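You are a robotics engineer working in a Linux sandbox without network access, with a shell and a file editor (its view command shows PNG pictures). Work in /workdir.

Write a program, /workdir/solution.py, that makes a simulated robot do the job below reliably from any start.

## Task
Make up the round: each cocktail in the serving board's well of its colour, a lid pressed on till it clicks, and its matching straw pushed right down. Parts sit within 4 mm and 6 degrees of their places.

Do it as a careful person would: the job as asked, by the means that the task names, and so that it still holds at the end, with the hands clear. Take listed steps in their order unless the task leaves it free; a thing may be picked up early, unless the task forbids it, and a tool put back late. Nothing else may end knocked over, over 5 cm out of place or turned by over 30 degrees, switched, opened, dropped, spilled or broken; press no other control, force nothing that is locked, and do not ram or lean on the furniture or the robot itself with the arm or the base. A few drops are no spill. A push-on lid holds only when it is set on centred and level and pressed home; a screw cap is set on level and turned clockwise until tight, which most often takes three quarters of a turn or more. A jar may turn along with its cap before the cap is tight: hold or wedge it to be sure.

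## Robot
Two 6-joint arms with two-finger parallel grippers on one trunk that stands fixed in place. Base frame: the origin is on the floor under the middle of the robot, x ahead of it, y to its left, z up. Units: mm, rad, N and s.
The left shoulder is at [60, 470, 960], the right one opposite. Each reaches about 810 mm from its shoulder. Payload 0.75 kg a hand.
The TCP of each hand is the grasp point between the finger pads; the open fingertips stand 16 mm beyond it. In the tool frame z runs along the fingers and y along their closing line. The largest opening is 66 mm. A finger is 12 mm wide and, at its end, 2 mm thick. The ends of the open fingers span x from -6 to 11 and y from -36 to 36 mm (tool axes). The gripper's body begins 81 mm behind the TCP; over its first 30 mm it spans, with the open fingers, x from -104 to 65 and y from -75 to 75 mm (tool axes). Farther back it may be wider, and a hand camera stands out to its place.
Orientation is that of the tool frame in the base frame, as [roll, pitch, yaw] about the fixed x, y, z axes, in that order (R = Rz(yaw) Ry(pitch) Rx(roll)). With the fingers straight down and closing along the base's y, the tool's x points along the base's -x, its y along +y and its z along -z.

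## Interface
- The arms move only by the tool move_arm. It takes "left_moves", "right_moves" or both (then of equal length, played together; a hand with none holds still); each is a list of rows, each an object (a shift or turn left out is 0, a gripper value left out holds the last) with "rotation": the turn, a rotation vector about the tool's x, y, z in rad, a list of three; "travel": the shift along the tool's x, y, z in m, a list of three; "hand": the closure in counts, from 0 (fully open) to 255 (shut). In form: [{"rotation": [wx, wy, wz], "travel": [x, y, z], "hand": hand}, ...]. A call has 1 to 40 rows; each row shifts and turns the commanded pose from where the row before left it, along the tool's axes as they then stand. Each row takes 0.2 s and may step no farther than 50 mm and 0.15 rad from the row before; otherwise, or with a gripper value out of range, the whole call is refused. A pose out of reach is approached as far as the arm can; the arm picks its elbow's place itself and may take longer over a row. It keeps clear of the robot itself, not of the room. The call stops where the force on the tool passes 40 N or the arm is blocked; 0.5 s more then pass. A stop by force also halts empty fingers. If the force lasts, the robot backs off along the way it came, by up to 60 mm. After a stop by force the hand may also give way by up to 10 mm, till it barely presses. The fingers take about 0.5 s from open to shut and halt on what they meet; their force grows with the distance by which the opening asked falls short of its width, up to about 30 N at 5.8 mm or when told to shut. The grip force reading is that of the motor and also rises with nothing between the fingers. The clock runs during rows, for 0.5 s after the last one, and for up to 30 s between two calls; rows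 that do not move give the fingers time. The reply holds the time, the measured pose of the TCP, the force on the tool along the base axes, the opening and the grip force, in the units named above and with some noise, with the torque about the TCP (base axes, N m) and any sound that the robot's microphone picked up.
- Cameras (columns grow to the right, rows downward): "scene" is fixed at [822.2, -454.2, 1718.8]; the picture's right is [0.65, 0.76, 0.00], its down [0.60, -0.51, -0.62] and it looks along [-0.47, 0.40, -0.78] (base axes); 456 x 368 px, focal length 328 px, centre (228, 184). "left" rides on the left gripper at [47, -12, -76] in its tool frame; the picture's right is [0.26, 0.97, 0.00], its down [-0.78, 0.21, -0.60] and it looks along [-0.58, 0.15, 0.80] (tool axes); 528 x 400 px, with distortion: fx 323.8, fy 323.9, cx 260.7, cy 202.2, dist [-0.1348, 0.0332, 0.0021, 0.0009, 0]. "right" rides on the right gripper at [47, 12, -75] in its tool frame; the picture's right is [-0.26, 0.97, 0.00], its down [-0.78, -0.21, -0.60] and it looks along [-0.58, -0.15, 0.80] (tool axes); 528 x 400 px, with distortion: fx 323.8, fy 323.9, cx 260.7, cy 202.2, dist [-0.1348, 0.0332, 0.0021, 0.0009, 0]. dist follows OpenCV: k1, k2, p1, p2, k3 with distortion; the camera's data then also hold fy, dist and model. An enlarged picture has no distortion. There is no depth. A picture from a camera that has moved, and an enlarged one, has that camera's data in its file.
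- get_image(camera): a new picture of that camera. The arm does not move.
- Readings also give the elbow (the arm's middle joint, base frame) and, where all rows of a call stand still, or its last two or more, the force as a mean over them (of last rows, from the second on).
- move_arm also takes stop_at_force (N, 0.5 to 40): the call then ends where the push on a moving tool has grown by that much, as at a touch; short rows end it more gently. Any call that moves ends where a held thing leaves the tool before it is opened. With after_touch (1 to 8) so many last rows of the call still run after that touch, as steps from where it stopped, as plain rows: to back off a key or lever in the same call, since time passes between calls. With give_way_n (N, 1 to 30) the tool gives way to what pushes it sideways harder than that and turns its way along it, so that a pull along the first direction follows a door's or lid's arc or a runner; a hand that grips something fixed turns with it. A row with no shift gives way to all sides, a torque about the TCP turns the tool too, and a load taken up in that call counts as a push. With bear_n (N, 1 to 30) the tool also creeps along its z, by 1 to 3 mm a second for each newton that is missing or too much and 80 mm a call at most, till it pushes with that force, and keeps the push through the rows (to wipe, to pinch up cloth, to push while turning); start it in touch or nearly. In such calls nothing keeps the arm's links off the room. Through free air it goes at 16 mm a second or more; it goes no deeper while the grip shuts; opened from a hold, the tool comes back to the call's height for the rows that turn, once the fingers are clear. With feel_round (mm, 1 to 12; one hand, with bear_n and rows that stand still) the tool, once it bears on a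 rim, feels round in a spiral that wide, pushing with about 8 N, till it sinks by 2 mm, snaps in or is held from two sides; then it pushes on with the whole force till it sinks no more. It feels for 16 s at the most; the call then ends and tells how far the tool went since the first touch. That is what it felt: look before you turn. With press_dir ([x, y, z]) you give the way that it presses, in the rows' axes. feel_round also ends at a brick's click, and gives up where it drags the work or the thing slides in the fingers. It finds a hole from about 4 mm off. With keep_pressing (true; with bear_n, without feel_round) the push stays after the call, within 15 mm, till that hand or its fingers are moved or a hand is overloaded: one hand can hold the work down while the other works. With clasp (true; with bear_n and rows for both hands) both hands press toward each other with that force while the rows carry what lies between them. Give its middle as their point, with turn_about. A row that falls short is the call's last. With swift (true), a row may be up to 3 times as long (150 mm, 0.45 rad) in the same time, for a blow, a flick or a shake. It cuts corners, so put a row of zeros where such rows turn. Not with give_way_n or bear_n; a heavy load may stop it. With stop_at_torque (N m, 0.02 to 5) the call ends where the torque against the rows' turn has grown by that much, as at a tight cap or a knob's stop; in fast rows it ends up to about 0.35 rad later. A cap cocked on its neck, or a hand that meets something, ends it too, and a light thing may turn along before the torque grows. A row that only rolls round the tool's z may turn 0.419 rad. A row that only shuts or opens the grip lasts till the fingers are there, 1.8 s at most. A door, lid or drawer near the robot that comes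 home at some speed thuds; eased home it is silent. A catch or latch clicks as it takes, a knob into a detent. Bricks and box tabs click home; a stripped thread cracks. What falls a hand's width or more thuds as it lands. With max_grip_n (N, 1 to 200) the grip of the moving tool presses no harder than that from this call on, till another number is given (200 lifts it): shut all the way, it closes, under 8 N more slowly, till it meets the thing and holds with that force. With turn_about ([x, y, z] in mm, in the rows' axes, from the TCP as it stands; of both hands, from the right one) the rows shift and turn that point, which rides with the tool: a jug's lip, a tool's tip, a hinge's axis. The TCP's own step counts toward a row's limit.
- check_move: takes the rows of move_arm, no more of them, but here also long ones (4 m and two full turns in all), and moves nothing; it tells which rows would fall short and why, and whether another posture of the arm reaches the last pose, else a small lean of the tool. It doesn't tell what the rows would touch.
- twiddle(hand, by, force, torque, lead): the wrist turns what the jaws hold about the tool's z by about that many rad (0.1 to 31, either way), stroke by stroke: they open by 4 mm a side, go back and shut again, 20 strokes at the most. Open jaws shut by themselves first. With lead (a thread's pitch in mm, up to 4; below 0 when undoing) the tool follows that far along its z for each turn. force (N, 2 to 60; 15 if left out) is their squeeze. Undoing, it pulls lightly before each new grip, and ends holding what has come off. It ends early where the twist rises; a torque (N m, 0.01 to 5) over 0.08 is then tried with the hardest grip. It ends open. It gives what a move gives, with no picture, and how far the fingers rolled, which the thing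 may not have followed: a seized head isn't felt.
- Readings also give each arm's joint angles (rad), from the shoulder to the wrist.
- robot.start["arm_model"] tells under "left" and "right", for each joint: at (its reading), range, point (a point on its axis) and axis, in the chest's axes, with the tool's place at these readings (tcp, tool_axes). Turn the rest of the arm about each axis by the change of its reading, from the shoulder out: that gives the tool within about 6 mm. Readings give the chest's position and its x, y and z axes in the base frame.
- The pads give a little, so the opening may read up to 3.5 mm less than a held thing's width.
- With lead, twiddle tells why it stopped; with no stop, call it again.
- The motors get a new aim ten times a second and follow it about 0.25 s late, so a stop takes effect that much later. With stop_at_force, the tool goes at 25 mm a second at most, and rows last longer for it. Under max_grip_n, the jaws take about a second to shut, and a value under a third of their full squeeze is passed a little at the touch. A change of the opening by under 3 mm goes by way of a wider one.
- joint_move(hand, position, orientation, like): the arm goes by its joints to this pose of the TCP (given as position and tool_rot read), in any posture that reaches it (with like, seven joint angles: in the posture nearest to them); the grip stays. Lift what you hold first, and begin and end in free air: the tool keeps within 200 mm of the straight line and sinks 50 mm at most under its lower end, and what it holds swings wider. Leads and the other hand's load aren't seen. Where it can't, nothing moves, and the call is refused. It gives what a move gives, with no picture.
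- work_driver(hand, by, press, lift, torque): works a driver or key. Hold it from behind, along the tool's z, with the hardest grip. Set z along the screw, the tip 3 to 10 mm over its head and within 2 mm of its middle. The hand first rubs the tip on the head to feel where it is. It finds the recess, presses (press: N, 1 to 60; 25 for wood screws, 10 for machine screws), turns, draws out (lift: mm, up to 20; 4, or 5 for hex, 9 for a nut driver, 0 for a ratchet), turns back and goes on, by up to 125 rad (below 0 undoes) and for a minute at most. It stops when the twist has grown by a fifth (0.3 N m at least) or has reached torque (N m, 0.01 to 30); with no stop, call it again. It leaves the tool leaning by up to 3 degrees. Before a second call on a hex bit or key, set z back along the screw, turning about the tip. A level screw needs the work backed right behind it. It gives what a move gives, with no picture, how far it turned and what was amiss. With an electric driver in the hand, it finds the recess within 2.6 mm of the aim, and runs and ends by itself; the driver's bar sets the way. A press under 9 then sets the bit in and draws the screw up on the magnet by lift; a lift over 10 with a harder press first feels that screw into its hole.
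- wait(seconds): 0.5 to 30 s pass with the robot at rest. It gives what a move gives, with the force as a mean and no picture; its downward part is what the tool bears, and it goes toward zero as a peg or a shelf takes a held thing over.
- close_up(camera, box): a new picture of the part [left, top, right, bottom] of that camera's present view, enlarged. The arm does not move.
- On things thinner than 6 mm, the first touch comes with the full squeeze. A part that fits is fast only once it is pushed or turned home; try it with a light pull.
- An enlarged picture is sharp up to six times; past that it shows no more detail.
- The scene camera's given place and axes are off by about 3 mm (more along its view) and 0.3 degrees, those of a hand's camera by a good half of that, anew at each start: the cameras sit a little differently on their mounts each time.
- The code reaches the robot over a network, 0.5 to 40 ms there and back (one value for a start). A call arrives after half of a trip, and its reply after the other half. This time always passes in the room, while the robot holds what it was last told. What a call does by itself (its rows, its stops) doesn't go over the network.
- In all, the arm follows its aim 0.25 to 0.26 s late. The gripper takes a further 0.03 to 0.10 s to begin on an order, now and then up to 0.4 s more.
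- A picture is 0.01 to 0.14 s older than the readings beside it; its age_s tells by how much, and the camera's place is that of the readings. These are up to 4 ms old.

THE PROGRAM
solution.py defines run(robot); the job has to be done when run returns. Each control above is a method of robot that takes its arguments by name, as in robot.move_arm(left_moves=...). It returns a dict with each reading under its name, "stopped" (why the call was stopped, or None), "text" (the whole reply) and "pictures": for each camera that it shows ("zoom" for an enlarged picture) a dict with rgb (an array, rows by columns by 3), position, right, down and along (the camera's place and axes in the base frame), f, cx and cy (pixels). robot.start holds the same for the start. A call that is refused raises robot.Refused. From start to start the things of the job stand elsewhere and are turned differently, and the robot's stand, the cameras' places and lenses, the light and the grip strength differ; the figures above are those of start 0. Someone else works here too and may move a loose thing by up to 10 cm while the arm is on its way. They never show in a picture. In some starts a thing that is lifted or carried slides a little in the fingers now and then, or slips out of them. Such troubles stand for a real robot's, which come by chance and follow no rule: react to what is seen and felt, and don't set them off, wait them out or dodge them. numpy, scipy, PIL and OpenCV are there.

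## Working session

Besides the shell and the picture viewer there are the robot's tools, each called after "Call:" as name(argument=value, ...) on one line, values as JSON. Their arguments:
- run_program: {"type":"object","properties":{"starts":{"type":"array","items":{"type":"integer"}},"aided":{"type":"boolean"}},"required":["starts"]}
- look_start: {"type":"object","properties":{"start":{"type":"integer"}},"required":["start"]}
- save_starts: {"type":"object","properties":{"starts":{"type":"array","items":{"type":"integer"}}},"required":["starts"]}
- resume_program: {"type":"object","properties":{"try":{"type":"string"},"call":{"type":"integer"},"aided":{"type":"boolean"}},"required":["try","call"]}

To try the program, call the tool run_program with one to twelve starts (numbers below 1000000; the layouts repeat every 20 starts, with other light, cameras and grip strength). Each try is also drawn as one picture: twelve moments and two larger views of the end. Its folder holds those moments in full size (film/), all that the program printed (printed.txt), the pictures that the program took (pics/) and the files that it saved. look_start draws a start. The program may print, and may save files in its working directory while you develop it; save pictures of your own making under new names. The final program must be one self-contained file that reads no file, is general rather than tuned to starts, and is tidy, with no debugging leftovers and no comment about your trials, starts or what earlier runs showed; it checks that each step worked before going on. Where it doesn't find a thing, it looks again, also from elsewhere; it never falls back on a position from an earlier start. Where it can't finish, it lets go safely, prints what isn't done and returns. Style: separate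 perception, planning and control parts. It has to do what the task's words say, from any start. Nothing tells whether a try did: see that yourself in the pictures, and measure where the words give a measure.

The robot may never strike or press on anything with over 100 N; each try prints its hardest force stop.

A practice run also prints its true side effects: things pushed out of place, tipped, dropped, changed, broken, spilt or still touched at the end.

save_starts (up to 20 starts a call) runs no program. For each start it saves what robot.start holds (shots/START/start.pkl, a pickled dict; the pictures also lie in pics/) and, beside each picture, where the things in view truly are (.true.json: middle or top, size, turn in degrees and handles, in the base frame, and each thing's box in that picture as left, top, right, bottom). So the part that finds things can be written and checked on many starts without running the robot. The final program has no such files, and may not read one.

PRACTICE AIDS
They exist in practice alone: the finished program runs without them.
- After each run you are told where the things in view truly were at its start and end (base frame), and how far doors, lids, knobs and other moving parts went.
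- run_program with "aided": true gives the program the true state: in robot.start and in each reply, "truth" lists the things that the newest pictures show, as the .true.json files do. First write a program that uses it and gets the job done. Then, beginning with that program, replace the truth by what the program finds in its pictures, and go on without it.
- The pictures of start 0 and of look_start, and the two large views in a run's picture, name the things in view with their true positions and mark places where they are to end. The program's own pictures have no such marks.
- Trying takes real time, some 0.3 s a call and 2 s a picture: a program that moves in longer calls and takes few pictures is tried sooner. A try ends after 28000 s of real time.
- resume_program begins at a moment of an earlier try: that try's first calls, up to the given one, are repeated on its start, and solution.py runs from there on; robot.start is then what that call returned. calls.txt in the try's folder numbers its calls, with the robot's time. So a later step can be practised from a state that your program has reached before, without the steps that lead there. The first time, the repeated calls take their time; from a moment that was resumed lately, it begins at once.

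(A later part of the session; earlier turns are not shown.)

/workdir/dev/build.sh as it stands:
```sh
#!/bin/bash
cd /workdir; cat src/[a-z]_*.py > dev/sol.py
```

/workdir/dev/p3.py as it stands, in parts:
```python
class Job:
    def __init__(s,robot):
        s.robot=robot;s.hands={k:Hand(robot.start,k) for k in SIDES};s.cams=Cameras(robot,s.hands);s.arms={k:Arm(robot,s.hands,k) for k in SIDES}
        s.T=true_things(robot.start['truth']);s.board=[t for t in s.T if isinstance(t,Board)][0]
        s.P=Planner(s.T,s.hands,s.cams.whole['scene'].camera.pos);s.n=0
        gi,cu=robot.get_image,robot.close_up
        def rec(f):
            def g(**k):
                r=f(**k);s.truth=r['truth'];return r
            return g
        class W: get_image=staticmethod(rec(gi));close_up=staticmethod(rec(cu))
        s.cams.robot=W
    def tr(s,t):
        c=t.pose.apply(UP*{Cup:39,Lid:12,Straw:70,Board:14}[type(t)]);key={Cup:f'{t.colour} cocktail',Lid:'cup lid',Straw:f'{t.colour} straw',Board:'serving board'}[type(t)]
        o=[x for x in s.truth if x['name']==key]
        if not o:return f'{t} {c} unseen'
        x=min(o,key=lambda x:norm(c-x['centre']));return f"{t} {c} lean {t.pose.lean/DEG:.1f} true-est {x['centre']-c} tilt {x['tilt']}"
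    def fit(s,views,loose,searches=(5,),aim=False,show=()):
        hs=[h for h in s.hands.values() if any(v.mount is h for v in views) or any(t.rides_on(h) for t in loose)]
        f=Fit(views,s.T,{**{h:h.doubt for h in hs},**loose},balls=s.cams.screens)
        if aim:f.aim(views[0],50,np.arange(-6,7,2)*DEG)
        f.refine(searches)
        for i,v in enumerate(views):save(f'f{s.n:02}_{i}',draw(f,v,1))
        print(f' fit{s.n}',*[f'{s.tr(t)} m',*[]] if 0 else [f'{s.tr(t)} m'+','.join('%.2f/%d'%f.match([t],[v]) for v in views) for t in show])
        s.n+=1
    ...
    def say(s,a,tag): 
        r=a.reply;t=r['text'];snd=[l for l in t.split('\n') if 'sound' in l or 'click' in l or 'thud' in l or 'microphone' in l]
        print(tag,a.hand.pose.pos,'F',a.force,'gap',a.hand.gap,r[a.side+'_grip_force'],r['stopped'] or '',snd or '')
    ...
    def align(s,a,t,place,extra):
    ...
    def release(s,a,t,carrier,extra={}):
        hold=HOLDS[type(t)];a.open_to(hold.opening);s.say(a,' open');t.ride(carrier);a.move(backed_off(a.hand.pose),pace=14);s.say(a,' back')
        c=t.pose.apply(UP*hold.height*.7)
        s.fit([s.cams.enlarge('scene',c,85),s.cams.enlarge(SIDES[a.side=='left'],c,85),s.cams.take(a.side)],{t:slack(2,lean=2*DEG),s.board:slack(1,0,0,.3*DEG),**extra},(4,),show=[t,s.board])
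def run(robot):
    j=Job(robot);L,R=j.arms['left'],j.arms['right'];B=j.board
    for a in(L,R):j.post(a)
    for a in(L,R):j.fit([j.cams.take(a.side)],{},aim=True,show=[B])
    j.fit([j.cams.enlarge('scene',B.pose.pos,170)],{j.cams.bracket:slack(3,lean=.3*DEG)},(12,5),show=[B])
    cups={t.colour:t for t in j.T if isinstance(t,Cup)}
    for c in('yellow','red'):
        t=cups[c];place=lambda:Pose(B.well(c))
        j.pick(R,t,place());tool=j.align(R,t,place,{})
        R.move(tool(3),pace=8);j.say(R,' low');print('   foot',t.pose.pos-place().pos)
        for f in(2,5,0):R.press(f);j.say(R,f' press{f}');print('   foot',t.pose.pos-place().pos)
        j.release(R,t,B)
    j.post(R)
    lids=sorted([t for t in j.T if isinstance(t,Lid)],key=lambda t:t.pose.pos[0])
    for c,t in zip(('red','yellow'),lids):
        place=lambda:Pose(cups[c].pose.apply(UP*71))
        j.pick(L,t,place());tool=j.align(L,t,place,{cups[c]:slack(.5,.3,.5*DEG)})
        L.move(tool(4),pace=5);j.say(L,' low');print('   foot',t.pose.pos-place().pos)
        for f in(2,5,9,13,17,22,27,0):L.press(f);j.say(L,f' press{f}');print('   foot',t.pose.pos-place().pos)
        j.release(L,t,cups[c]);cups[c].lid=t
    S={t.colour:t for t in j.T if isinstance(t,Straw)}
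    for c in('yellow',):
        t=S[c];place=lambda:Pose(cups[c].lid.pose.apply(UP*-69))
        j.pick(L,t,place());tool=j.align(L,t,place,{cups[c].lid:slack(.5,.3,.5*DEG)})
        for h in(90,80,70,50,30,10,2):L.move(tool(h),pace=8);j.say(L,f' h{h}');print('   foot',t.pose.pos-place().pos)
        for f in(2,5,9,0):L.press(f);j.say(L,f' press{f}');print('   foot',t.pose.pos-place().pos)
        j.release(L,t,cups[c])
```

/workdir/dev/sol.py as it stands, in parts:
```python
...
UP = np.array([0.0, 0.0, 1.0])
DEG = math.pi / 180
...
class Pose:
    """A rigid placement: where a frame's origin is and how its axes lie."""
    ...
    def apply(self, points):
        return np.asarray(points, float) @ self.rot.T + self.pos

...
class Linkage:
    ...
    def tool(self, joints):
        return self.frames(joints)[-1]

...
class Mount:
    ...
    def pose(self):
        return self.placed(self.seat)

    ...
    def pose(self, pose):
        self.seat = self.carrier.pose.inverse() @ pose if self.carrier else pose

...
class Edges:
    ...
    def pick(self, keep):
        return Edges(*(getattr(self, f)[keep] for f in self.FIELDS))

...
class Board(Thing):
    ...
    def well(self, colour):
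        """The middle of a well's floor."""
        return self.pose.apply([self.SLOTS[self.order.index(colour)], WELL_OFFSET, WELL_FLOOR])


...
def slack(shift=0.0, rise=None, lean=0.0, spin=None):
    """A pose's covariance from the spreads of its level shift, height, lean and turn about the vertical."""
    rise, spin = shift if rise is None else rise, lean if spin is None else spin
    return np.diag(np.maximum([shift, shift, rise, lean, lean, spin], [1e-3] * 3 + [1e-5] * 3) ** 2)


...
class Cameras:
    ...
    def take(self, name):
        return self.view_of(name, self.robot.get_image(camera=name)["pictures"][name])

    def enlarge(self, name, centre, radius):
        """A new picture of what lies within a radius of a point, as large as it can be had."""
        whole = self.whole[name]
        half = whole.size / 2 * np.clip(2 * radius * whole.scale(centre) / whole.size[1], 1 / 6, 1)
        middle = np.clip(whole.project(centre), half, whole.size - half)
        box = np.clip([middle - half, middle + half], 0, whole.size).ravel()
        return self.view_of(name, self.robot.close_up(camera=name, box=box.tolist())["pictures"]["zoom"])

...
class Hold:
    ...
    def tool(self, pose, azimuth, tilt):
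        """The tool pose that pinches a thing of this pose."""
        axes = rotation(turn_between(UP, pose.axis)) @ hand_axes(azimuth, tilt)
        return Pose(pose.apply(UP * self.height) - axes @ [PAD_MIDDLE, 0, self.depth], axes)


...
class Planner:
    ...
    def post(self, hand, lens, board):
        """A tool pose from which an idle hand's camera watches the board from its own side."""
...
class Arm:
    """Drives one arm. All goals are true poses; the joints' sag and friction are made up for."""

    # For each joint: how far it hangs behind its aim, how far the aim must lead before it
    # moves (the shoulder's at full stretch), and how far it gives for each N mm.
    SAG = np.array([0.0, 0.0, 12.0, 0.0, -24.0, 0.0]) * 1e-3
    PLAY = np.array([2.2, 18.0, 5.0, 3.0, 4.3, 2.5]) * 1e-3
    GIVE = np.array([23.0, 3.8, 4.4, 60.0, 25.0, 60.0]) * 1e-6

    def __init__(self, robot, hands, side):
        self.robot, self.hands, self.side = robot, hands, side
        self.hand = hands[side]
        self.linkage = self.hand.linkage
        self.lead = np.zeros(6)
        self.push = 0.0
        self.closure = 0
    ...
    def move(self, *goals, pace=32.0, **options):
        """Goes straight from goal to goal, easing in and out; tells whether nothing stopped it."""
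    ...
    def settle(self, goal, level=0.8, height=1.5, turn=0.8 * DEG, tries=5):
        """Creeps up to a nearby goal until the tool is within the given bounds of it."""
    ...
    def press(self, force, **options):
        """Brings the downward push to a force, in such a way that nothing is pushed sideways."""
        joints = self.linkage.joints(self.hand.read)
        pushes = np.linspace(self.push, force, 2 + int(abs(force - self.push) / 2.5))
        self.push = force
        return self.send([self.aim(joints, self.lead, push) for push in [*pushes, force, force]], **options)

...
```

Call:
run_program(starts=[0], aided=true)

```text
start 0: the program ran to its end; ended at 231 s after 181 calls; force stops 0; side effects: none; picture: runs/009_start0/film.png
truly, at the start (base frame, mm): serving board middle [468.0, 7.0, 864.0], turned -87.0 degrees; teal cocktail middle [503.0, -254.0, 889.0], turned 7.0 degrees; teal straw middle [468.0, 488.0, 926.0], turned -53.0 degrees; yellow cocktail middle [378.0, -346.0, 889.0], turned -48.0 degrees; yellow straw middle [413.0, 447.0, 926.0], turned -53.0 degrees; red cocktail middle [514.0, -364.0, 889.0], turned -159.0 degrees; red straw middle [495.0, 508.0, 926.0], turned -53.0 degrees; purple cocktail middle [396.0, -241.0, 889.0], turned 33.0 degrees; purple straw middle [441.0, 467.0, 926.0], turned -53.0 degrees; cup lid middle [372.0, 238.0, 862.0], turned -78.0 degrees; cup lid middle [388.0, 361.0, 862.0], turned -96.0 degrees; cup lid middle [525.0, 235.0, 862.0], turned 84.0 degrees; cup lid middle [529.0, 330.0, 862.0], turned 104.0 degrees; straw stand middle [454.0, 478.0, 870.0], turned 37.0 degrees; jigger middle [640.0, 220.0, 894.0], turned -90.0 degrees; sponge middle [640.0,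 380.0, 866.0]
truly, at the end (base frame, mm): serving board middle [465.0, 10.0, 864.0], turned -87.0 degrees; teal cocktail middle [503.0, -254.0, 889.0], turned 7.0 degrees; teal straw middle [467.0, 488.0, 926.0], turned -54.0 degrees; yellow cocktail middle [473.0, 54.0, 895.0], turned 11.0 degrees; yellow straw middle [473.0, 53.0, 930.0], turned -79.0 degrees; red cocktail middle [479.0, -32.0, 895.0], turned -126.0 degrees; red straw middle [494.0, 508.0, 926.0], turned -54.0 degrees; purple cocktail middle [396.0, -241.0, 889.0], turned 33.0 degrees; purple straw middle [440.0, 468.0, 926.0], turned -54.0 degrees; cup lid middle [479.0, -32.0, 940.0], turned -63.0 degrees; cup lid middle [473.0, 54.0, 940.0], turned -121.0 degrees; cup lid middle [525.0, 235.0, 862.0], turned 84.0 degrees; cup lid middle [529.0, 330.0, 862.0], turned 104.0 degrees; plastic cup middle [615.0, -10.0, 887.0], turned 30.0 degrees; plastic cup middle [670.0, 70.0, 887.0], turned -10.0 degrees; jigger middle [640.0, 220.0, 894.0], turned -90.0 degrees
] gap 17.3 30.1  
   foot [-1.2  2.9  2. ]
 press27 [471.1  56.2 956.2] F [ 0.9 -0.5 23.5] gap 17.3 30.0  
   foot [-1.9  3.6  2. ]
 press0 [472.   54.7 955.9] F [-1.7  1.9 -1.3] gap 17.3 30.2  
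   foot [-0.8  2.1  1.7]
 open [471.9  53.8 956.5] F [-1.4  1.  -0.3] gap 40.3 0.0  
 back [ 460.6   66.3 1010.2] F [ 0.3 -1.7 -3.6] gap 40.3 0.0  
 fit22 lid [473.2  53.5 940.4] lean 0.3 true-est [-0.2  0.5 -0.4] tilt 0 m0.95/136,0.90/131,0.87/130 board [464.7   9.8 864. ] lean 0.0 true-est [0.3 0.2 0. ] tilt 0 m0.99/110,0.83/66,0.87/94
PICK yellow straw 0.047596471841673205 35.00000000000001
 fit23 yellow straw [413.6 446.3 926. ] lean 0.0 true-est [-0.6  0.7  0. ] tilt 0 m1.00/44
 at [413.4 446.7 993. ] F [2.8 0.2 1.3] gap 26.3 0.1  
 shut [413.2 446.4 992.4] F [2.3 0.  3.8] gap 6.5 30.1  
 up [ 412.9  446.1 1034.1] F [ 0.6 -0.8 -3.9] gap 6.5 30.0  
 fit24 yellow straw [412.9 445.4 969.4] lean 0.6 true-est [ 0.1  1.6 -1.4] tilt 0 m1.00/31,0.97/68
 fit25 yellow straw [ 478.7   53.7 1037.7] lean 0.3 true-est [ 0.3  0.3 -1.7] tilt 0 m1.00/66,0.97/62,1.00/30
  miss [-1.2 -1.2  0.8]
 fit26 yellow straw [ 473.6   53.7 1029.6] lean 0.7 true-est [ 0.4  0.3 -1.6] tilt 1 m0.93/71,0.97/63,1.00/30
  miss [-1.1 -1.1  1. ]
 h90 [ 472.8   52.1 1085.2] F [  8.9 -10.1   5.1] gap 6.5 29.5  
   foot [-1.1 -0.4 90.1]
 h80 [ 473.2   53.5 1075.2] F [ 9.1 -9.2  4.1] gap 6.5 30.2  
   foot [-0.9  0.1 80.1]
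 h70 [ 473.8   53.  1065.7] F [ 1.3 -0.5  3. ] gap 6.5 30.4  
   foot [-0.5 -0.2 70.6]
 h50 [ 474.2   52.5 1044.3] F [ 2.6 -1.7  3. ] gap 6.5 30.5  
   foot [ 1.1  0.  49.2]
 h30 [ 473.8   53.3 1025.5] F [ 0.9 -0.6  3. ] gap 6.5 29.7  
   foot [-0.6  0.7 30.4]
 h10 [ 473.9   52.7 1004.5] F [ 1.7 -0.7  2.6] gap 6.5 30.3  
   foot [-0.1  0.7  9.4]
 h2 [473.2  52.9 996.8] F [ 1.6 -2.3  3.2] gap 6.5 30.0  
   foot [-0.8 -0.1  1.8]
 press2 [473.5  53.1 996.5] F [ 0.3 -0.1  6.1] gap 6.5 29.7  
   foot [-0.5  0.   1.4]
 press5 [473.4  53.1 996.5] F [ 1.7 -1.   9.5] gap 6.5 29.8  
   foot [-0.5  0.   1.4]
 press9 [472.9  53.9 996.3] F [ 4.1 -3.8 14.1] gap 6.5 29.9  
   foot [-1.6  1.2  1.2]
 press0 [473.1  53.8 996.4] F [-3.2  3.2  1.9] gap 6.5 29.7  
   foot [-1.6  1.   1.3]
 open [473.3  53.6 995.8] F [-1.9  2.2  1.2] gap 25.6 0.1  
 back [ 450.7   74.6 1043.5] F [ 7.  -6.  -0.1] gap 25.6 0.1  
 fit27 yellow straw [472.8  53.1 930.1] lean 0.1 true-est [ 0.2 -0.1 -0.1] tilt 0 m0.84/31,0.90/31,1.00/31 board [464.7   9.9 864. ] lean 0.0 true-est [0.3 0.1 0. ] tilt 0 m0.97/104,0.85/54,0.92/48
```

```bash
cd /workdir; head -c 7000 runs/009_start0/printed.txt | cut -c1-210
```

```text
 fit0 board [468.   7. 864.] lean 0.0 true-est [0. 0. 0.] tilt 0 m0.99/265
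 fit1 board [468.   7. 864.] lean 0.0 true-est [0. 0. 0.] tilt 0 m0.97/250
 fit2 board [468.   7. 864.] lean 0.0 true-est [0. 0. 0.] tilt 0 m1.00/290
PICK yellow cup 1.1228126910195033 40.00000000000001
 fit3 yellow cup [ 377.7 -345.5  889. ] lean 0.0 true-est [ 0.3 -0.5 -0. ] tilt 0 m0.78/116
 at [ 378.3 -346.   905.3] F [-5.2 -2.1  1.6] gap 65.9 0.1  
 shut [ 379.1 -345.8  905.1] F [-4.1 -3.   0.5] gap 52.2 30.0  
 up [ 379.4 -347.   948.2] F [ 1.5  0.4 -4.5] gap 52.2 30.1  
 fit4 yellow cup [ 378.8 -348.3  931.6] lean 0.2 true-est [0.2 0.3 0.4] tilt 0 m0.72/98,0.92/108
 fit5 yellow cup [483.8  50.3 931.4] lean 1.1 true-est [ 0.2 -0.3 -0.4] tilt 1 m0.86/74,0.99/78,0.73/98
  miss [ 0.5 -0.4  0.7]
 fit6 yellow cup [476.   50.9 923.5] lean 0.1 true-est [ 0.   0.1 -0.5] tilt 0 m0.91/76,0.99/78,0.78/96
  miss [ 0.3 -0.1  1. ]
 low [476.6  51.5 915.6] F [1.1 1.7 2.1] gap 52.2 30.2  
   foot [-0.6 -0.4  4. ]
 press2 [476.4  51.  912.1] F [1.7 2.2 1.8] gap 52.2 30.1  
   foot [-1.  -1.1  0.6]
 press5 [476.3  50.9 911.7] F [1.4 2.3 5.7] gap 52.2 29.6  
   foot [-1.1 -1.2  0.2]
 press0 [476.3  50.9 911.7] F [0.4 1.2 2. ] gap 52.2 30.3  
   foot [-1.1 -1.2  0.2]
 open [476.3  50.8 911.7] F [-1.3 -1.5 -0.5] gap 65.9 0.0  
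 back [454.8  23.6 959.2] F [7.8 9.7 0.4] gap 65.9 0.1  
 fit7 yellow cup [475.7  49.3 895.1] lean 0.2 true-est [ 0.3 -0.3 -0.1] tilt 0 m0.83/84,0.97/106,0.82/106 board [467.7   6.7 864. ] lean 0.0 true-est [ 0.3  0.3 -0. ] tilt 0 m0.97/169,0.94/158,0.94/86
PICK red cup 0.007892987469589835 24.999999999999996
 fit8 red cup [ 513.7 -363.7  889. ] lean 0.0 true-est [ 0.3 -0.3  0. ] tilt 0 m0.93/118
 at [ 516.1 -363.2  904.8] F [-6.3 -0.7 -0.8] gap 65.9 0.1  
 shut [ 517.  -363.2  904.9] F [-4.3 -0.9  0.3] gap 52.2 30.3  
 up [ 516.8 -364.1  946.8] F [ 0.8 -0.5 -6.2] gap 52.2 30.1  
 fit9 red cup [ 515.1 -365.5  931.4] lean 0.1 true-est [-0.1  0.5  0.6] tilt 0 m0.94/101,0.93/56
 fit10 red cup [478.8 -33.1 933. ] lean 0.6 true-est [ 0.2  0.1 -0. ] tilt 0 m0.92/63,0.96/68,0.93/102
  miss [ 0.7 -0.   1.4]
 fit11 red cup [480.7 -35.5 923.8] lean 0.2 true-est [ 0.3 -0.5  0.2] tilt 0 m0.92/63,0.90/68,0.91/102
  miss [0.6 0.  1.2]
 low [483.2 -33.4 914.7] F [1.5 0.6 1.6] gap 52.2 30.1  
   foot [0.6 0.5 4.4]
 press2 [481.7 -34.4 910.4] F [0.6 0.8 2. ] gap 52.2 30.4  
   foot [-1.  -0.9  0.2]
 press5 [481.8 -34.5 910.3] F [2.9 3.1 8.8] gap 52.2 30.3  
   foot [-0.9 -1.   0.1]
 press0 [482.1 -34.1 910.5] F [2.1 2.  1.4] gap 52.2 29.8  
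   foot [-0.6 -0.3  0.2]
 open [482.  -34.2 910.4] F [-0.1  0.2 -0.2] gap 65.9 0.0  
 back [467.4 -49.1 965.8] F [ 8.4  9.  -0.5] gap 65.9 0.0  
 fit12 red cup [480.7 -36.1 894.8] lean 0.1 true-est [0.3 0.1 0.2] tilt 0 m0.88/73,0.88/96,0.85/106 board [467.6   6.8 864. ] lean 0.0 true-est [ 0.4  0.2 -0. ] tilt 0 m0.95/148,0.96/126,0.89/90
PICK lid 4.496320720351823 35.00000000000001
 fit13 lid [372.  237.3 862. ] lean 0.0 true-est [-0.   0.7  0. ] tilt 0 m0.90/136
 at [370.9 240.8 880.5] F [-5.4  1.8  1.3] gap 40.0 0.0  
 shut [371.6 240.1 880.8] F [-1.9  1.3  1.6] gap 17.3 29.8  
 up [372.7 240.4 923. ] F [ 1.   0.3 -4.7] gap 17.3 30.0  
 fit14 lid [373.7 237.9 905. ] lean 0.2 true-est [ 0.3  0.1 -0. ] tilt 0 m0.83/101,0.82/115
 fit15 lid [479.6 -41.2 971.2] lean 0.9 true-est [-0.6  0.2 -2.2] tilt 1 m0.84/112,0.82/101,0.93/105
  miss [ 0.4  0.1 -0.9]
 fit16 lid [480.2 -36.5 953. ] lean 0.2 true-est [-0.2  0.5  0. ] tilt 0 m0.78/112,0.79/101,0.88/104
  miss [ 0.6  0.3 -0.4]
 low [478.9 -33.4 960.1] F [ 10.1 -11.9   0.6] gap 17.3 29.4  
   foot [0.  0.2 3.6]
 press2 [478.7 -33.5 960.2] F [ 7.2 -9.1  0.7] gap 17.3 30.6  
   foot [-0.2  0.1  3.8]
 press5 [478.1 -32.  958.5] F [ 4.4 -5.6  0.7] gap 17.3 30.0  
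   foot [-1.   1.8  2. ]
 press9 [477.9 -31.1 958.5] F [ 4.4 -5.5  5.1] gap 17.3 30.1  
   foot [-1.3  2.7  2. ]
 press13 [477.  -30.  958.7] F [ 3.3 -4.1  9. ] gap 17.3 30.4  
   foot [-2.4  3.9  2.2]
 press17 [476.  -28.8 959. ] F [ 4.6 -5.6 12.8] gap 17.3 29.8  
   foot [-3.6  5.4  2.4]
 press22 [476.  -28.4 958.9] F [ 4.1 -4.3 18.3] gap 17.3 29.7  
   foot [-3.7  5.7  2.3]
 press27 [475.4 -27.7 958.7] F [ 12.5 -14.5  26.3] gap 17.3 29.9  
   foot [-4.3  6.4  2.1]
 press0 [478.3 -31.1 961. ] F [-0.8  0.4 -2.9] gap 17.3 30.0  
   foot [-0.7  2.6  4.5]
 open [479.1 -32.2 962.4] F [ 2.5 -2.6 -1.3] gap 40.3 0.1  
 back [ 459.    -8.1 1007.1] F [ 8.4 -9.8  1.3] gap 40.3 0.1  
 fit17 lid [480.  -33.1 940.5] lean 0.3 true-est [ 0.   0.1 -0.5] tilt 0 m0.93/136,0.89/132,0.81/118 board [465.2   9.4 864. ] lean 0.0 true-est [-0.2  0.6  0. ] tilt 0 m0.95/152,0.93/136,0.95/44
PICK lid 2.908565369254753 20.000000000000004
 fit18 lid [388.4 360.4 862. ] lean 0.0 true-est [-0.4  0.6  0. ] tilt 0 m0.97/129
 at [387.8 361.1 879.4] F [-4.9  2.2  3.9] gap 40.3 0.2  
 shut [388.6 360.7 879.6] F [-4.1  2.3  4. ] gap 17.3 30.2  
 up [387.6 359.3 921.6] F [ 0.  -0.1 -5. ] gap 17.3 29.6  
 fit19 lid [388.8 359.  904.7] lean 0.3 true-est [ 0.2  0.  -0.7] tilt 1 m0.88/99,0.78/104
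 fit20 lid [477.9  51.8 962.7] lean 0.3 true-est [ 0.1  0.2 -0.7] tilt 0 m0.86/108,0.70/100,0.81/97
  miss [ 0.4 -0.5  0.4]
 fit21 lid [472.9  51.6 952.2] lean 0.3 true-est [ 0.1  0.4 -0.2] tilt 1 m0.73/109,0.76/101,0.82/99
  miss [0.6 0.  0.6]
 low [473.9  51.2 962.6] F [ 2.8 -3.5  2.6] gap 17.3 29.8  
   foot [ 1.5 -1.8  8.4]
 press2 [473.7  51.7 961.2] F [ 1.5 -1.6  2.7] gap 17.3 29.6  
   foot [ 1.2 -1.2  7. ]
 press5 [472.6  53.2 956.2] F [ 4.5 -4.7  5.2] gap 17.3 29.6  
   foot [-0.   0.4  2. ]
 press9 [472.2  54.1 956.1] F [-1.8  1.8  5.4] gap 17.3 29.6  
   foot [-0.5  1.4  1.9]
 press13 [472.1  54.5 956.1] F [-0.5  0.6 10.4] gap 17.3 30.2  
   foot [-0.7  1.8  1.9]
 press17 [472.1  54.8 956. ] F [ 4.2 -3.9 17.3] gap 17.3 30.4  
   foot [-0.7  2.   1.7]
 press22 [471.7  55.5 956.2] F [ 4.9 -4.2 21.7] gap 17.3 30.1  
   foot [-1.2  2.9  2. ]
 press27 [471.1  56.2 956.2] F [ 0.9 -0.5 23.5] gap 17.3 30.0  
   foot [-1.9  3.6  2. ]
 press0 [472.   54.7 955.9] F [-1.7  1.9 -1.3] gap 17.3 30.2  
   foot [-0.8  2.1  1.7]
 open [471.9  53.8 956.5] F [-1.4  1.  -0.3] gap 40.3 0.0  
 back [ 460.6   66.3 1010.2] F [ 0.3 -1.7 -3.6] gap 40.3 0.0  
 fit22 lid [473.2  53.5 940.4] lean 0.3 true-est [-0.2  0.5 -0.4] tilt 0 m0.95/136,0.90/131,0.87/130 board [464.7   9.8 864. ] lean 0.0 true-est [0.3 0.2 0. ] tilt 0 m0.99/110,0.83/66,0.87/94
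PICK yellow straw 0.047596471841673205 35.00000000000001
 fit23 yellow straw [413.6 446.3 926. ] lean 0.0 true-est [-0.6  0.7  0. ] tilt 0 m1.00/44
 at [413.4 446.7 993. ] F [2.8 0.2 1.3] gap 26.3 0.1  
 shut [413.2 446.4 992.4] F [2.3 0.  3.8] gap 6.5 30.1  
 up [ 412.9  446.1 1034.1] F [ 0.6 -0.8 -3.9] gap 6.5 30.0  
 fit24 yellow straw [412.9 445.4 969.4] lean 0.6 true-est [ 0.1  1.6 -1.4] tilt 0 m1.00/31,0.97/68
 fit25 yellow straw [ 478.7   53.7 1037.7] lean 0.3 true-est [ 0.3  0.3 -1.7] tilt 0 m1.00/66,0.97/62,1.00/30
  miss [-1.2 -1.2  0.8]
 fit26 yellow straw [ 473.6   53.7 1029.6
```

View /workdir/runs/009_start0/film.png

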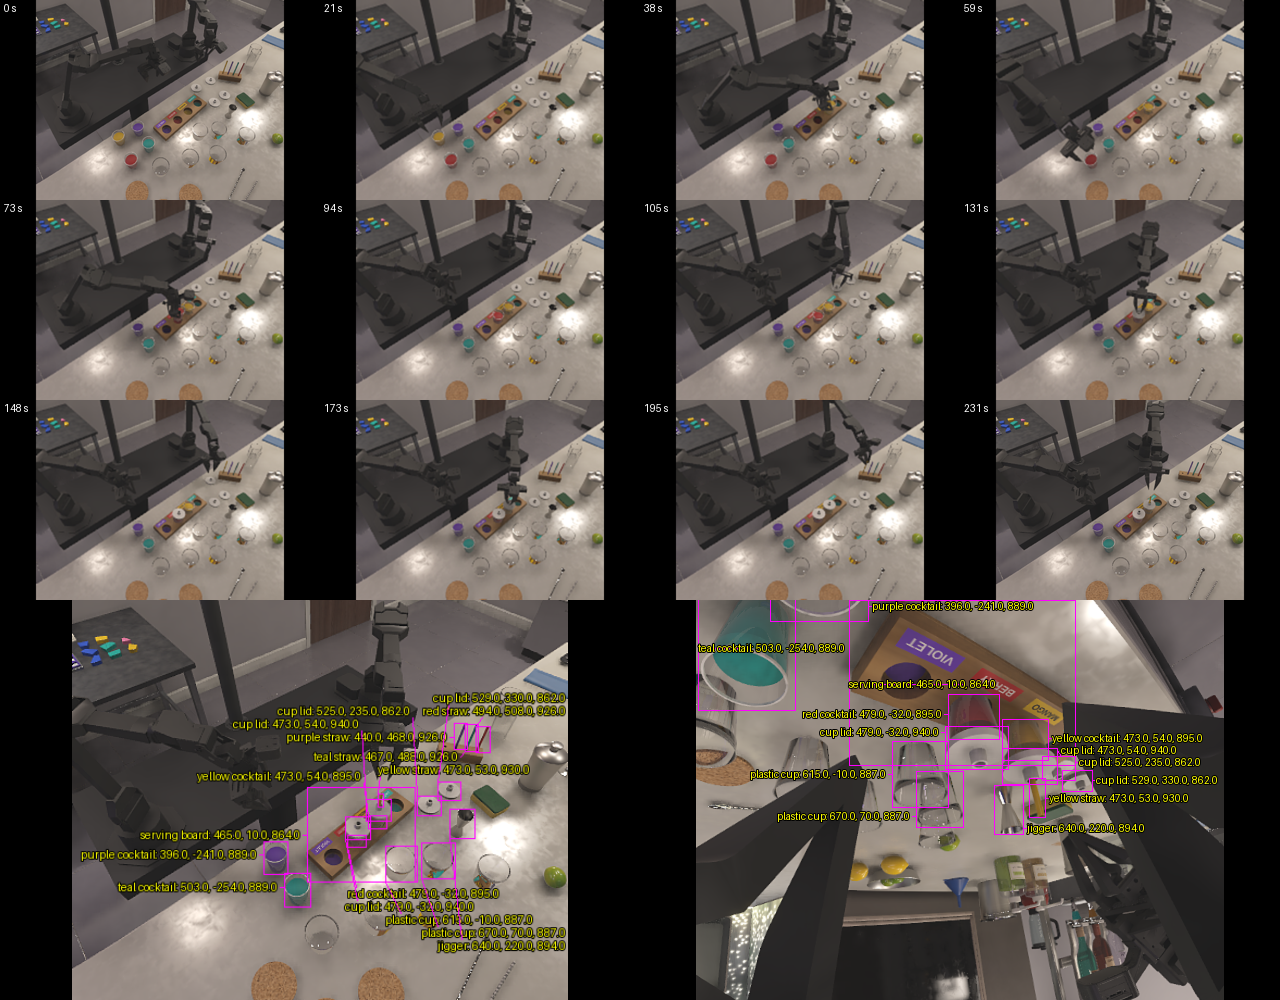

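```bash
cd /workdir; sed -i 's/GIVE = np.array(\[23.0, 3.8, 4.4, 60.0, 25.0, 60.0\])/GIVE = np.array([23.0, 3.8, 3.0, 40.0, 16.0, 40.0])/' src/g_control.py
python - <<'E'
s=open('/workdir/dev/p3.py').read()
s=s[:s.index('def run(robot)')]
s=s.replace("""        s.cams.robot=W
""","""        s.cams.robot=W
        ma=robot.move_arm
        class M:
            @staticmethod
            def move_arm(**k):
                r=ma(**k)
                x=[l for l in r['text'].split('\\n') if l.strip() and not l.startswith(('clock','left_','right_','chest'))]
                ks=[k for k in r if not k.startswith(('clock','left_','right_','chest')) and k not in('text','stopped','pictures','truth')]
                if x or ks:print('   TEXT',r['clock'],x,ks)
                return r
        for a in s.arms.values():a.robot=M
""")
open('/workdir/dev/p3base.py','w').write(s)
E
cat > dev/p4.py <<'E'
def run(robot):
    j=Job(robot);L,R=j.arms['left'],j.arms['right'];B=j.board
    for a in(L,R):j.post(a)
    for a in(L,R):j.fit([j.cams.take(a.side)],{},aim=True)
    j.fit([j.cams.enlarge('scene',B.pose.pos,170)],{j.cams.bracket:slack(3,lean=.3*DEG)},(12,5))
    cups={t.colour:t for t in j.T if isinstance(t,Cup)}
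    for c in('yellow',):
        t=cups[c];place=lambda:Pose(B.well(c))
        j.pick(R,t,place());tool=j.align(R,t,place,{})
        R.move(tool(3),pace=8)
        for f in(4,0):R.press(f)
        j.release(R,t,B)
    j.post(R)
    lids=sorted([t for t in j.T if isinstance(t,Lid)],key=lambda t:t.pose.pos[0])
    for c,t in zip(('yellow',),lids):
        place=lambda:Pose(cups[c].pose.apply(UP*72.5))
        j.pick(L,t,place());tool=j.align(L,t,place,{cups[c]:slack(.5,.3,.5*DEG)})
        for top in((2,4),(4,8,12),(5,12,18,24,30,36)):
            L.move(tool(2),pace=5);j.say(L,' low');print('   foot',t.pose.pos-place().pos)
            for f in top+(0,):L.press(f);j.say(L,f' press{f}');print('   foot',t.pose.pos-place().pos)
            L.move(tool(10),pace=4);j.say(L,' pull');j.cams.take('scene');print('    ',j.tr(t),j.tr(cups[c]))
            L.settle(tool(10))
        L.move(tool(1),pace=5);j.release(L,t,cups[c])
E
dev/build.sh; cat dev/sol.py dev/probe1.py dev/p3base.py dev/p4.py > solution.py
```

```text
(no output)
```

Call:
run_program(starts=[0], aided=true)

```text
start 0: the program ran to its end; ended at 127 s after 102 calls; force stops 0; side effects: none; picture: runs/010_start0/film.png
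truly, at the start (base frame, mm): serving board middle [468.0, 7.0, 864.0], turned -87.0 degrees; teal cocktail middle [503.0, -254.0, 889.0], turned 7.0 degrees; teal straw middle [468.0, 488.0, 926.0], turned -53.0 degrees; yellow cocktail middle [378.0, -346.0, 889.0], turned -48.0 degrees; yellow straw middle [413.0, 447.0, 926.0], turned -53.0 degrees; red cocktail middle [514.0, -364.0, 889.0], turned -159.0 degrees; red straw middle [495.0, 508.0, 926.0], turned -53.0 degrees; purple cocktail middle [396.0, -241.0, 889.0], turned 33.0 degrees; purple straw middle [441.0, 467.0, 926.0], turned -53.0 degrees; cup lid middle [372.0, 238.0, 862.0], turned -78.0 degrees; cup lid middle [388.0, 361.0, 862.0], turned -96.0 degrees; cup lid middle [525.0, 235.0, 862.0], turned 84.0 degrees; cup lid middle [529.0, 330.0, 862.0], turned 104.0 degrees; straw stand middle [454.0, 478.0, 870.0], turned 37.0 degrees; jigger middle [640.0, 220.0, 894.0], turned -90.0 degrees; sponge middle [640.0, 380.0, 866.0]
truly, at the end (base frame, mm): serving board middle [468.0, 7.0, 864.0], turned -87.0 degrees; teal cocktail middle [503.0, -254.0, 889.0], turned 7.0 degrees; teal straw middle [468.0, 488.0, 926.0], turned -53.0 degrees; yellow cocktail middle [477.0, 49.0, 895.0], turned 11.0 degrees; yellow straw middle [413.0, 447.0, 926.0], turned -53.0 degrees; red cocktail middle [514.0, -364.0, 889.0], turned -159.0 degrees; red straw middle [495.0, 508.0, 926.0], turned -53.0 degrees; purple cocktail middle [396.0, -241.0, 889.0], turned 33.0 degrees; purple straw middle [441.0, 467.0, 926.0], turned -53.0 degrees; cup lid middle [477.0, 49.0, 940.0], turned -88.0 degrees; cup lid middle [388.0, 361.0, 862.0], turned -96.0 degrees; cup lid middle [525.0, 235.0, 862.0],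 turned 84.0 degrees; cup lid middle [529.0, 330.0, 862.0], turned 104.0 degrees; plastic cup middle [615.0, -10.0, 887.0], turned 30.0 degrees; plastic cup middle [670.0, 70.0, 887.0], turned -10.0 degrees; jigger middle [640.0, 220.0, 894.0], turned -90.0 degrees
ow a turn about the tool's z of"]
 press24 [474.8  51.1 956.7] F [ 0.4 -0.1 14.1] gap 17.3 30.1  
   foot [-1.1  2.   0.6]
   TEXT 111.3 ["left joints allow a turn about the tool's z of: [2.967, -2.967]"] ["left joints allow a turn about the tool's z of"]
 press30 [474.9  51.3 956.7] F [-1.2  1.4 17.3] gap 17.3 29.9  
   foot [-1.2  2.3  0.6]
   TEXT 112.8 ["left joints allow a turn about the tool's z of: [2.967, -2.967]"] ["left joints allow a turn about the tool's z of"]
 press36 [474.7  51.7 956.5] F [-0.   0.8 23.3] gap 17.3 29.8  
   foot [-1.4  2.7  0.4]
   TEXT 116.7 ["left joints allow a turn about the tool's z of: [2.967, -2.967]"] ["left joints allow a turn about the tool's z of"]
 press0 [475.2  49.3 957.6] F [ 1.8 -1.6 -3. ] gap 17.3 29.8  
   foot [-0.7  0.2  1.5]
   TEXT 118.1 ["left joints allow a turn about the tool's z of: [2.967, -2.967]"] ["left joints allow a turn about the tool's z of"]
 pull [476.8  49.5 966.6] F [ 2. -3. -5.] gap 17.3 29.9  
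     lid [477.   49.5 950.8] lean 0.3 true-est [0.  0.5 0.2] tilt 1 yellow cup [476.2  49.3 894.8] lean 0.6 true-est [ 1.8  0.7 11.2] tilt 1
   TEXT 119.0 ["left joints allow a turn about the tool's z of: [2.967, -2.967]"] ["left joints allow a turn about the tool's z of"]
   TEXT 120.0 ["left joints allow a turn about the tool's z of: [2.967, -2.967]"] ["left joints allow a turn about the tool's z of"]
   TEXT 120.9 ["left joints allow a turn about the tool's z of: [2.967, -2.967]"] ["left joints allow a turn about the tool's z of"]
   TEXT 121.8 ["left joints allow a turn about the tool's z of: [2.967, -2.967]"] ["left joints allow a turn about the tool's z of"]
   TEXT 122.7 ["left joints allow a turn about the tool's z of: [2.967, -2.967]"] ["left joints allow a turn about the tool's z of"]
   TEXT 123.9 ["left joints allow a turn about the tool's z of: [2.967, -2.967]"] ["left joints allow a turn about the tool's z of"]
   TEXT 125.2 ["left joints allow a turn about the tool's z of: [2.967, -2.967]"] ["left joints allow a turn about the tool's z of"]
 open [477.2  48.1 962.5] F [ 9.1 -9.3  0.9] gap 40.3 0.0  
   TEXT 126.9 ["left joints allow a turn about the tool's z of: [2.967, -2.967]"] ["left joints allow a turn about the tool's z of"]
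 back [ 463.9   62.9 1010.9] F [ 1.1  0.3 -4.2] gap 40.3 0.1  
 fit12 lid [476.8  48.8 940.4] lean 0.3 true-est [ 0.2  0.2 -0.4] tilt 0 m0.96/136,0.91/130,0.85/129 board [467.5   6.3 864. ] lean 0.0 true-est [0.5 0.7 0. ] tilt 0 m0.99/142,0.94/87,0.89/107
```

```bash
cd /workdir; grep -n TEXT runs/010_start0/printed.txt | cut -c1-250 | head
```

```text
1:   TEXT 1.3 ["left joints allow a turn about the tool's z of: [3.665, -2.443]"] ["left joints allow a turn about the tool's z of"]
2:   TEXT 6.0 ["left joints allow a turn about the tool's z of: [2.618, -3.316]"] ["left joints allow a turn about the tool's z of"]
3:   TEXT 7.1 ["right joints allow a turn about the tool's z of: [1.92, -4.014]"] ["right joints allow a turn about the tool's z of"]
4:   TEXT 11.9 ["right joints allow a turn about the tool's z of: [3.316, -2.618]"] ["right joints allow a turn about the tool's z of"]
9:   TEXT 16.2 ["right joints allow a turn about the tool's z of: [3.316, -2.618]"] ["right joints allow a turn about the tool's z of"]
10:   TEXT 20.9 ["right joints allow a turn about the tool's z of: [1.571, -4.538]"] ["right joints allow a turn about the tool's z of"]
12:   TEXT 22.2 ["right joints allow a turn about the tool's z of: [1.571, -4.538]"] ["right joints allow a turn about the tool's z of"]
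13:   TEXT 23.1 ["right joints allow a turn about the tool's z of: [1.571, -4.538]"] ["right joints allow a turn about the tool's z of"]
14:   TEXT 24.9 ["right joints allow a turn about the tool's z of: [1.396, -4.712]"] ["right joints allow a turn about the tool's z of"]
15:   TEXT 25.8 ["right joints allow a turn about the tool's z of: [1.396, -4.712]"] ["right joints allow a turn about the tool's z of"]
```

```bash
cd /workdir; grep -v "TEXT [0-9.]* \[\"[a-z]* joints allow[^\"]*\"\] " runs/010_start0/printed.txt | sed -n '/PICK lid/,$p' | cut -c1-330 | awk '/^   foot/{printf "%s\n",$0;next}{printf "%s ",$0; if($0!~/^ (press|low)/)printf "\n"}' | head -50
```

```text
PICK lid 2.1731702996339424 20.000000000000004 
 fit8 lid [372.  237.4 862. ] lean 0.0 true-est [0.  0.6 0. ] tilt 0 m0.94/133 
 at [371.6 237.6 879. ] F [ 4.3 -3.2 -2.6] gap 40.0 0.0   
 shut [372.1 238.1 879.4] F [ 2.5 -2.2 -0.6] gap 17.3 29.8   
 up [371.8 238.6 921.5] F [ 0.2 -0.1 -5.4] gap 17.3 29.9   
 fit9 lid [372.2 239.1 905. ] lean 0.2 true-est [-0.2 -0.1 -0. ] tilt 1 m0.85/99,0.90/112 
 fit10 lid [478.1  47.7 968.2] lean 0.4 true-est [ 0.9  0.3 -1.2] tilt 1 m0.81/110,0.69/101,0.84/99 
  miss [-1.6  0.4 -1.8] 
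 fit11 lid [477.7  48.8 955.8] lean 0.5 true-est [0.3 0.2 0.2] tilt 0 m0.81/108,0.74/101,0.82/100 
  miss [0.3 0.4 0.4] 
 low [475.6  49.2 959. ] F [ 1.7 -2.2  3.1] gap 17.3 29.9      foot [ 0.  -0.1  2.8]
   TEXT 88.2 ["left joints allow a turn about the tool's z of: [2.967, -2.967]", 'heard: snap'] ["left joints allow a turn about the tool's z of", 'heard'] 
 press2 [475.4  50.1 956.2] F [-0.1  0.7  3.8] gap 17.3 30.2      foot [-0.4  0.9  0. ]
 press4 [475.5  50.1 956.1] F [ 3.4 -3.3  9.4] gap 17.3 29.9      foot [-0.3  0.9 -0.1]
 press0 [475.5  50.  956.2] F [-6.7  6.6  0.4] gap 17.3 30.0      foot [-0.3  0.9  0. ]
 pull [474.4  50.  966.1] F [-5.8  6.2 -3.9] gap 17.3 29.8   
     lid [474.5  50.1 950.3] lean 0.6 true-est [ 0.5 -0.1 -0.3] tilt 0 yellow cup [476.2  49.3 894.8] lean 0.6 true-est [-1.2  0.7 10.2] tilt 0 
 low [477.5  48.9 960.9] F [ 10.4 -10.6   0.6] gap 17.3 29.4      foot [ 1.6 -0.4  4.8]
 press4 [475.7  50.8 957.4] F [ 4.5 -4.4 -1.8] gap 17.3 30.3      foot [-0.3  1.6  1.3]
 press8 [476.1  50.5 956.4] F [ 3.7 -3.8  1.6] gap 17.3 29.8      foot [-0.   1.3  0.3]
 press12 [475.7  50.9 956.4] F [-0.2  0.8  2.3] gap 17.3 30.0      foot [-0.5  1.7  0.3]
 press0 [476.6  49.9 957.4] F [ 2.1 -2.1 -4. ] gap 17.3 29.7      foot [0.6 0.6 1.3]
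 pull [475.8  48.8 964.8] F [ 1.8  0.  -5.6] gap 17.3 29.7   
     lid [475.9  48.8 949. ] lean 0.2 true-est [0.1 0.2 0. ] tilt 1 yellow cup [476.2  49.3 894.8] lean 0.6 true-est [ 0.8 -1.3  9.2] tilt 1 
 low [476.8  48.1 961.6] F [ 9.  -7.7  0.5] gap 17.3 29.6      foot [ 1.3 -1.2  5.5]
 press5 [475.4  49.3 959.1] F [ 4.3 -4.1  0. ] gap 17.3 30.1      foot [-0.3  0.   3. ]
 press12 [474.6  50.8 956.8] F [0.7 0.2 2.3] gap 17.3 30.3      foot [-1.3  1.8  0.7]
 press18 [474.8  51.1 956.7] F [ 6.3 -6.1 10.9] gap 17.3 29.7      foot [-1.1  2.   0.6]
 press24 [474.8  51.1 956.7] F [ 0.4 -0.1 14.1] gap 17.3 30.1      foot [-1.1  2.   0.6]
 press30 [474.9  51.3 956.7] F [-1.2  1.4 17.3] gap 17.3 29.9      foot [-1.2  2.3  0.6]
 press36 [474.7  51.7 956.5] F [-0.   0.8 23.3] gap 17.3 29.8      foot [-1.4  2.7  0.4]
 press0 [475.2  49.3 957.6] F [ 1.8 -1.6 -3. ] gap 17.3 29.8      foot [-0.7  0.2  1.5]
 pull [476.8  49.5 966.6] F [ 2. -3. -5.] gap 17.3 29.9   
     lid [477.   49.5 950.8] lean 0.3 true-est [0.  0.5 0.2] tilt 1 yellow cup [476.2  49.3 894.8] lean 0.6 true-est [ 1.8  0.7 11.2] tilt 1 
 open [477.2  48.1 962.5] F [ 9.1 -9.3  0.9] gap 40.3 0.0   
 back [ 463.9   62.9 1010.9] F [ 1.1  0.3 -4.2] gap 40.3 0.1   
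 fit12 lid [476.8  48.8 940.4] lean 0.3 true-est [ 0.2  0.2 -0.4] tilt 0 m0.96/136,0.91/130,0.85/129 board [467.5   6.3 864. ] lean 0.0 true-est [0.5 0.7 0. ] tilt 0 m0.99/142,0.94/87,0.89/107 
```

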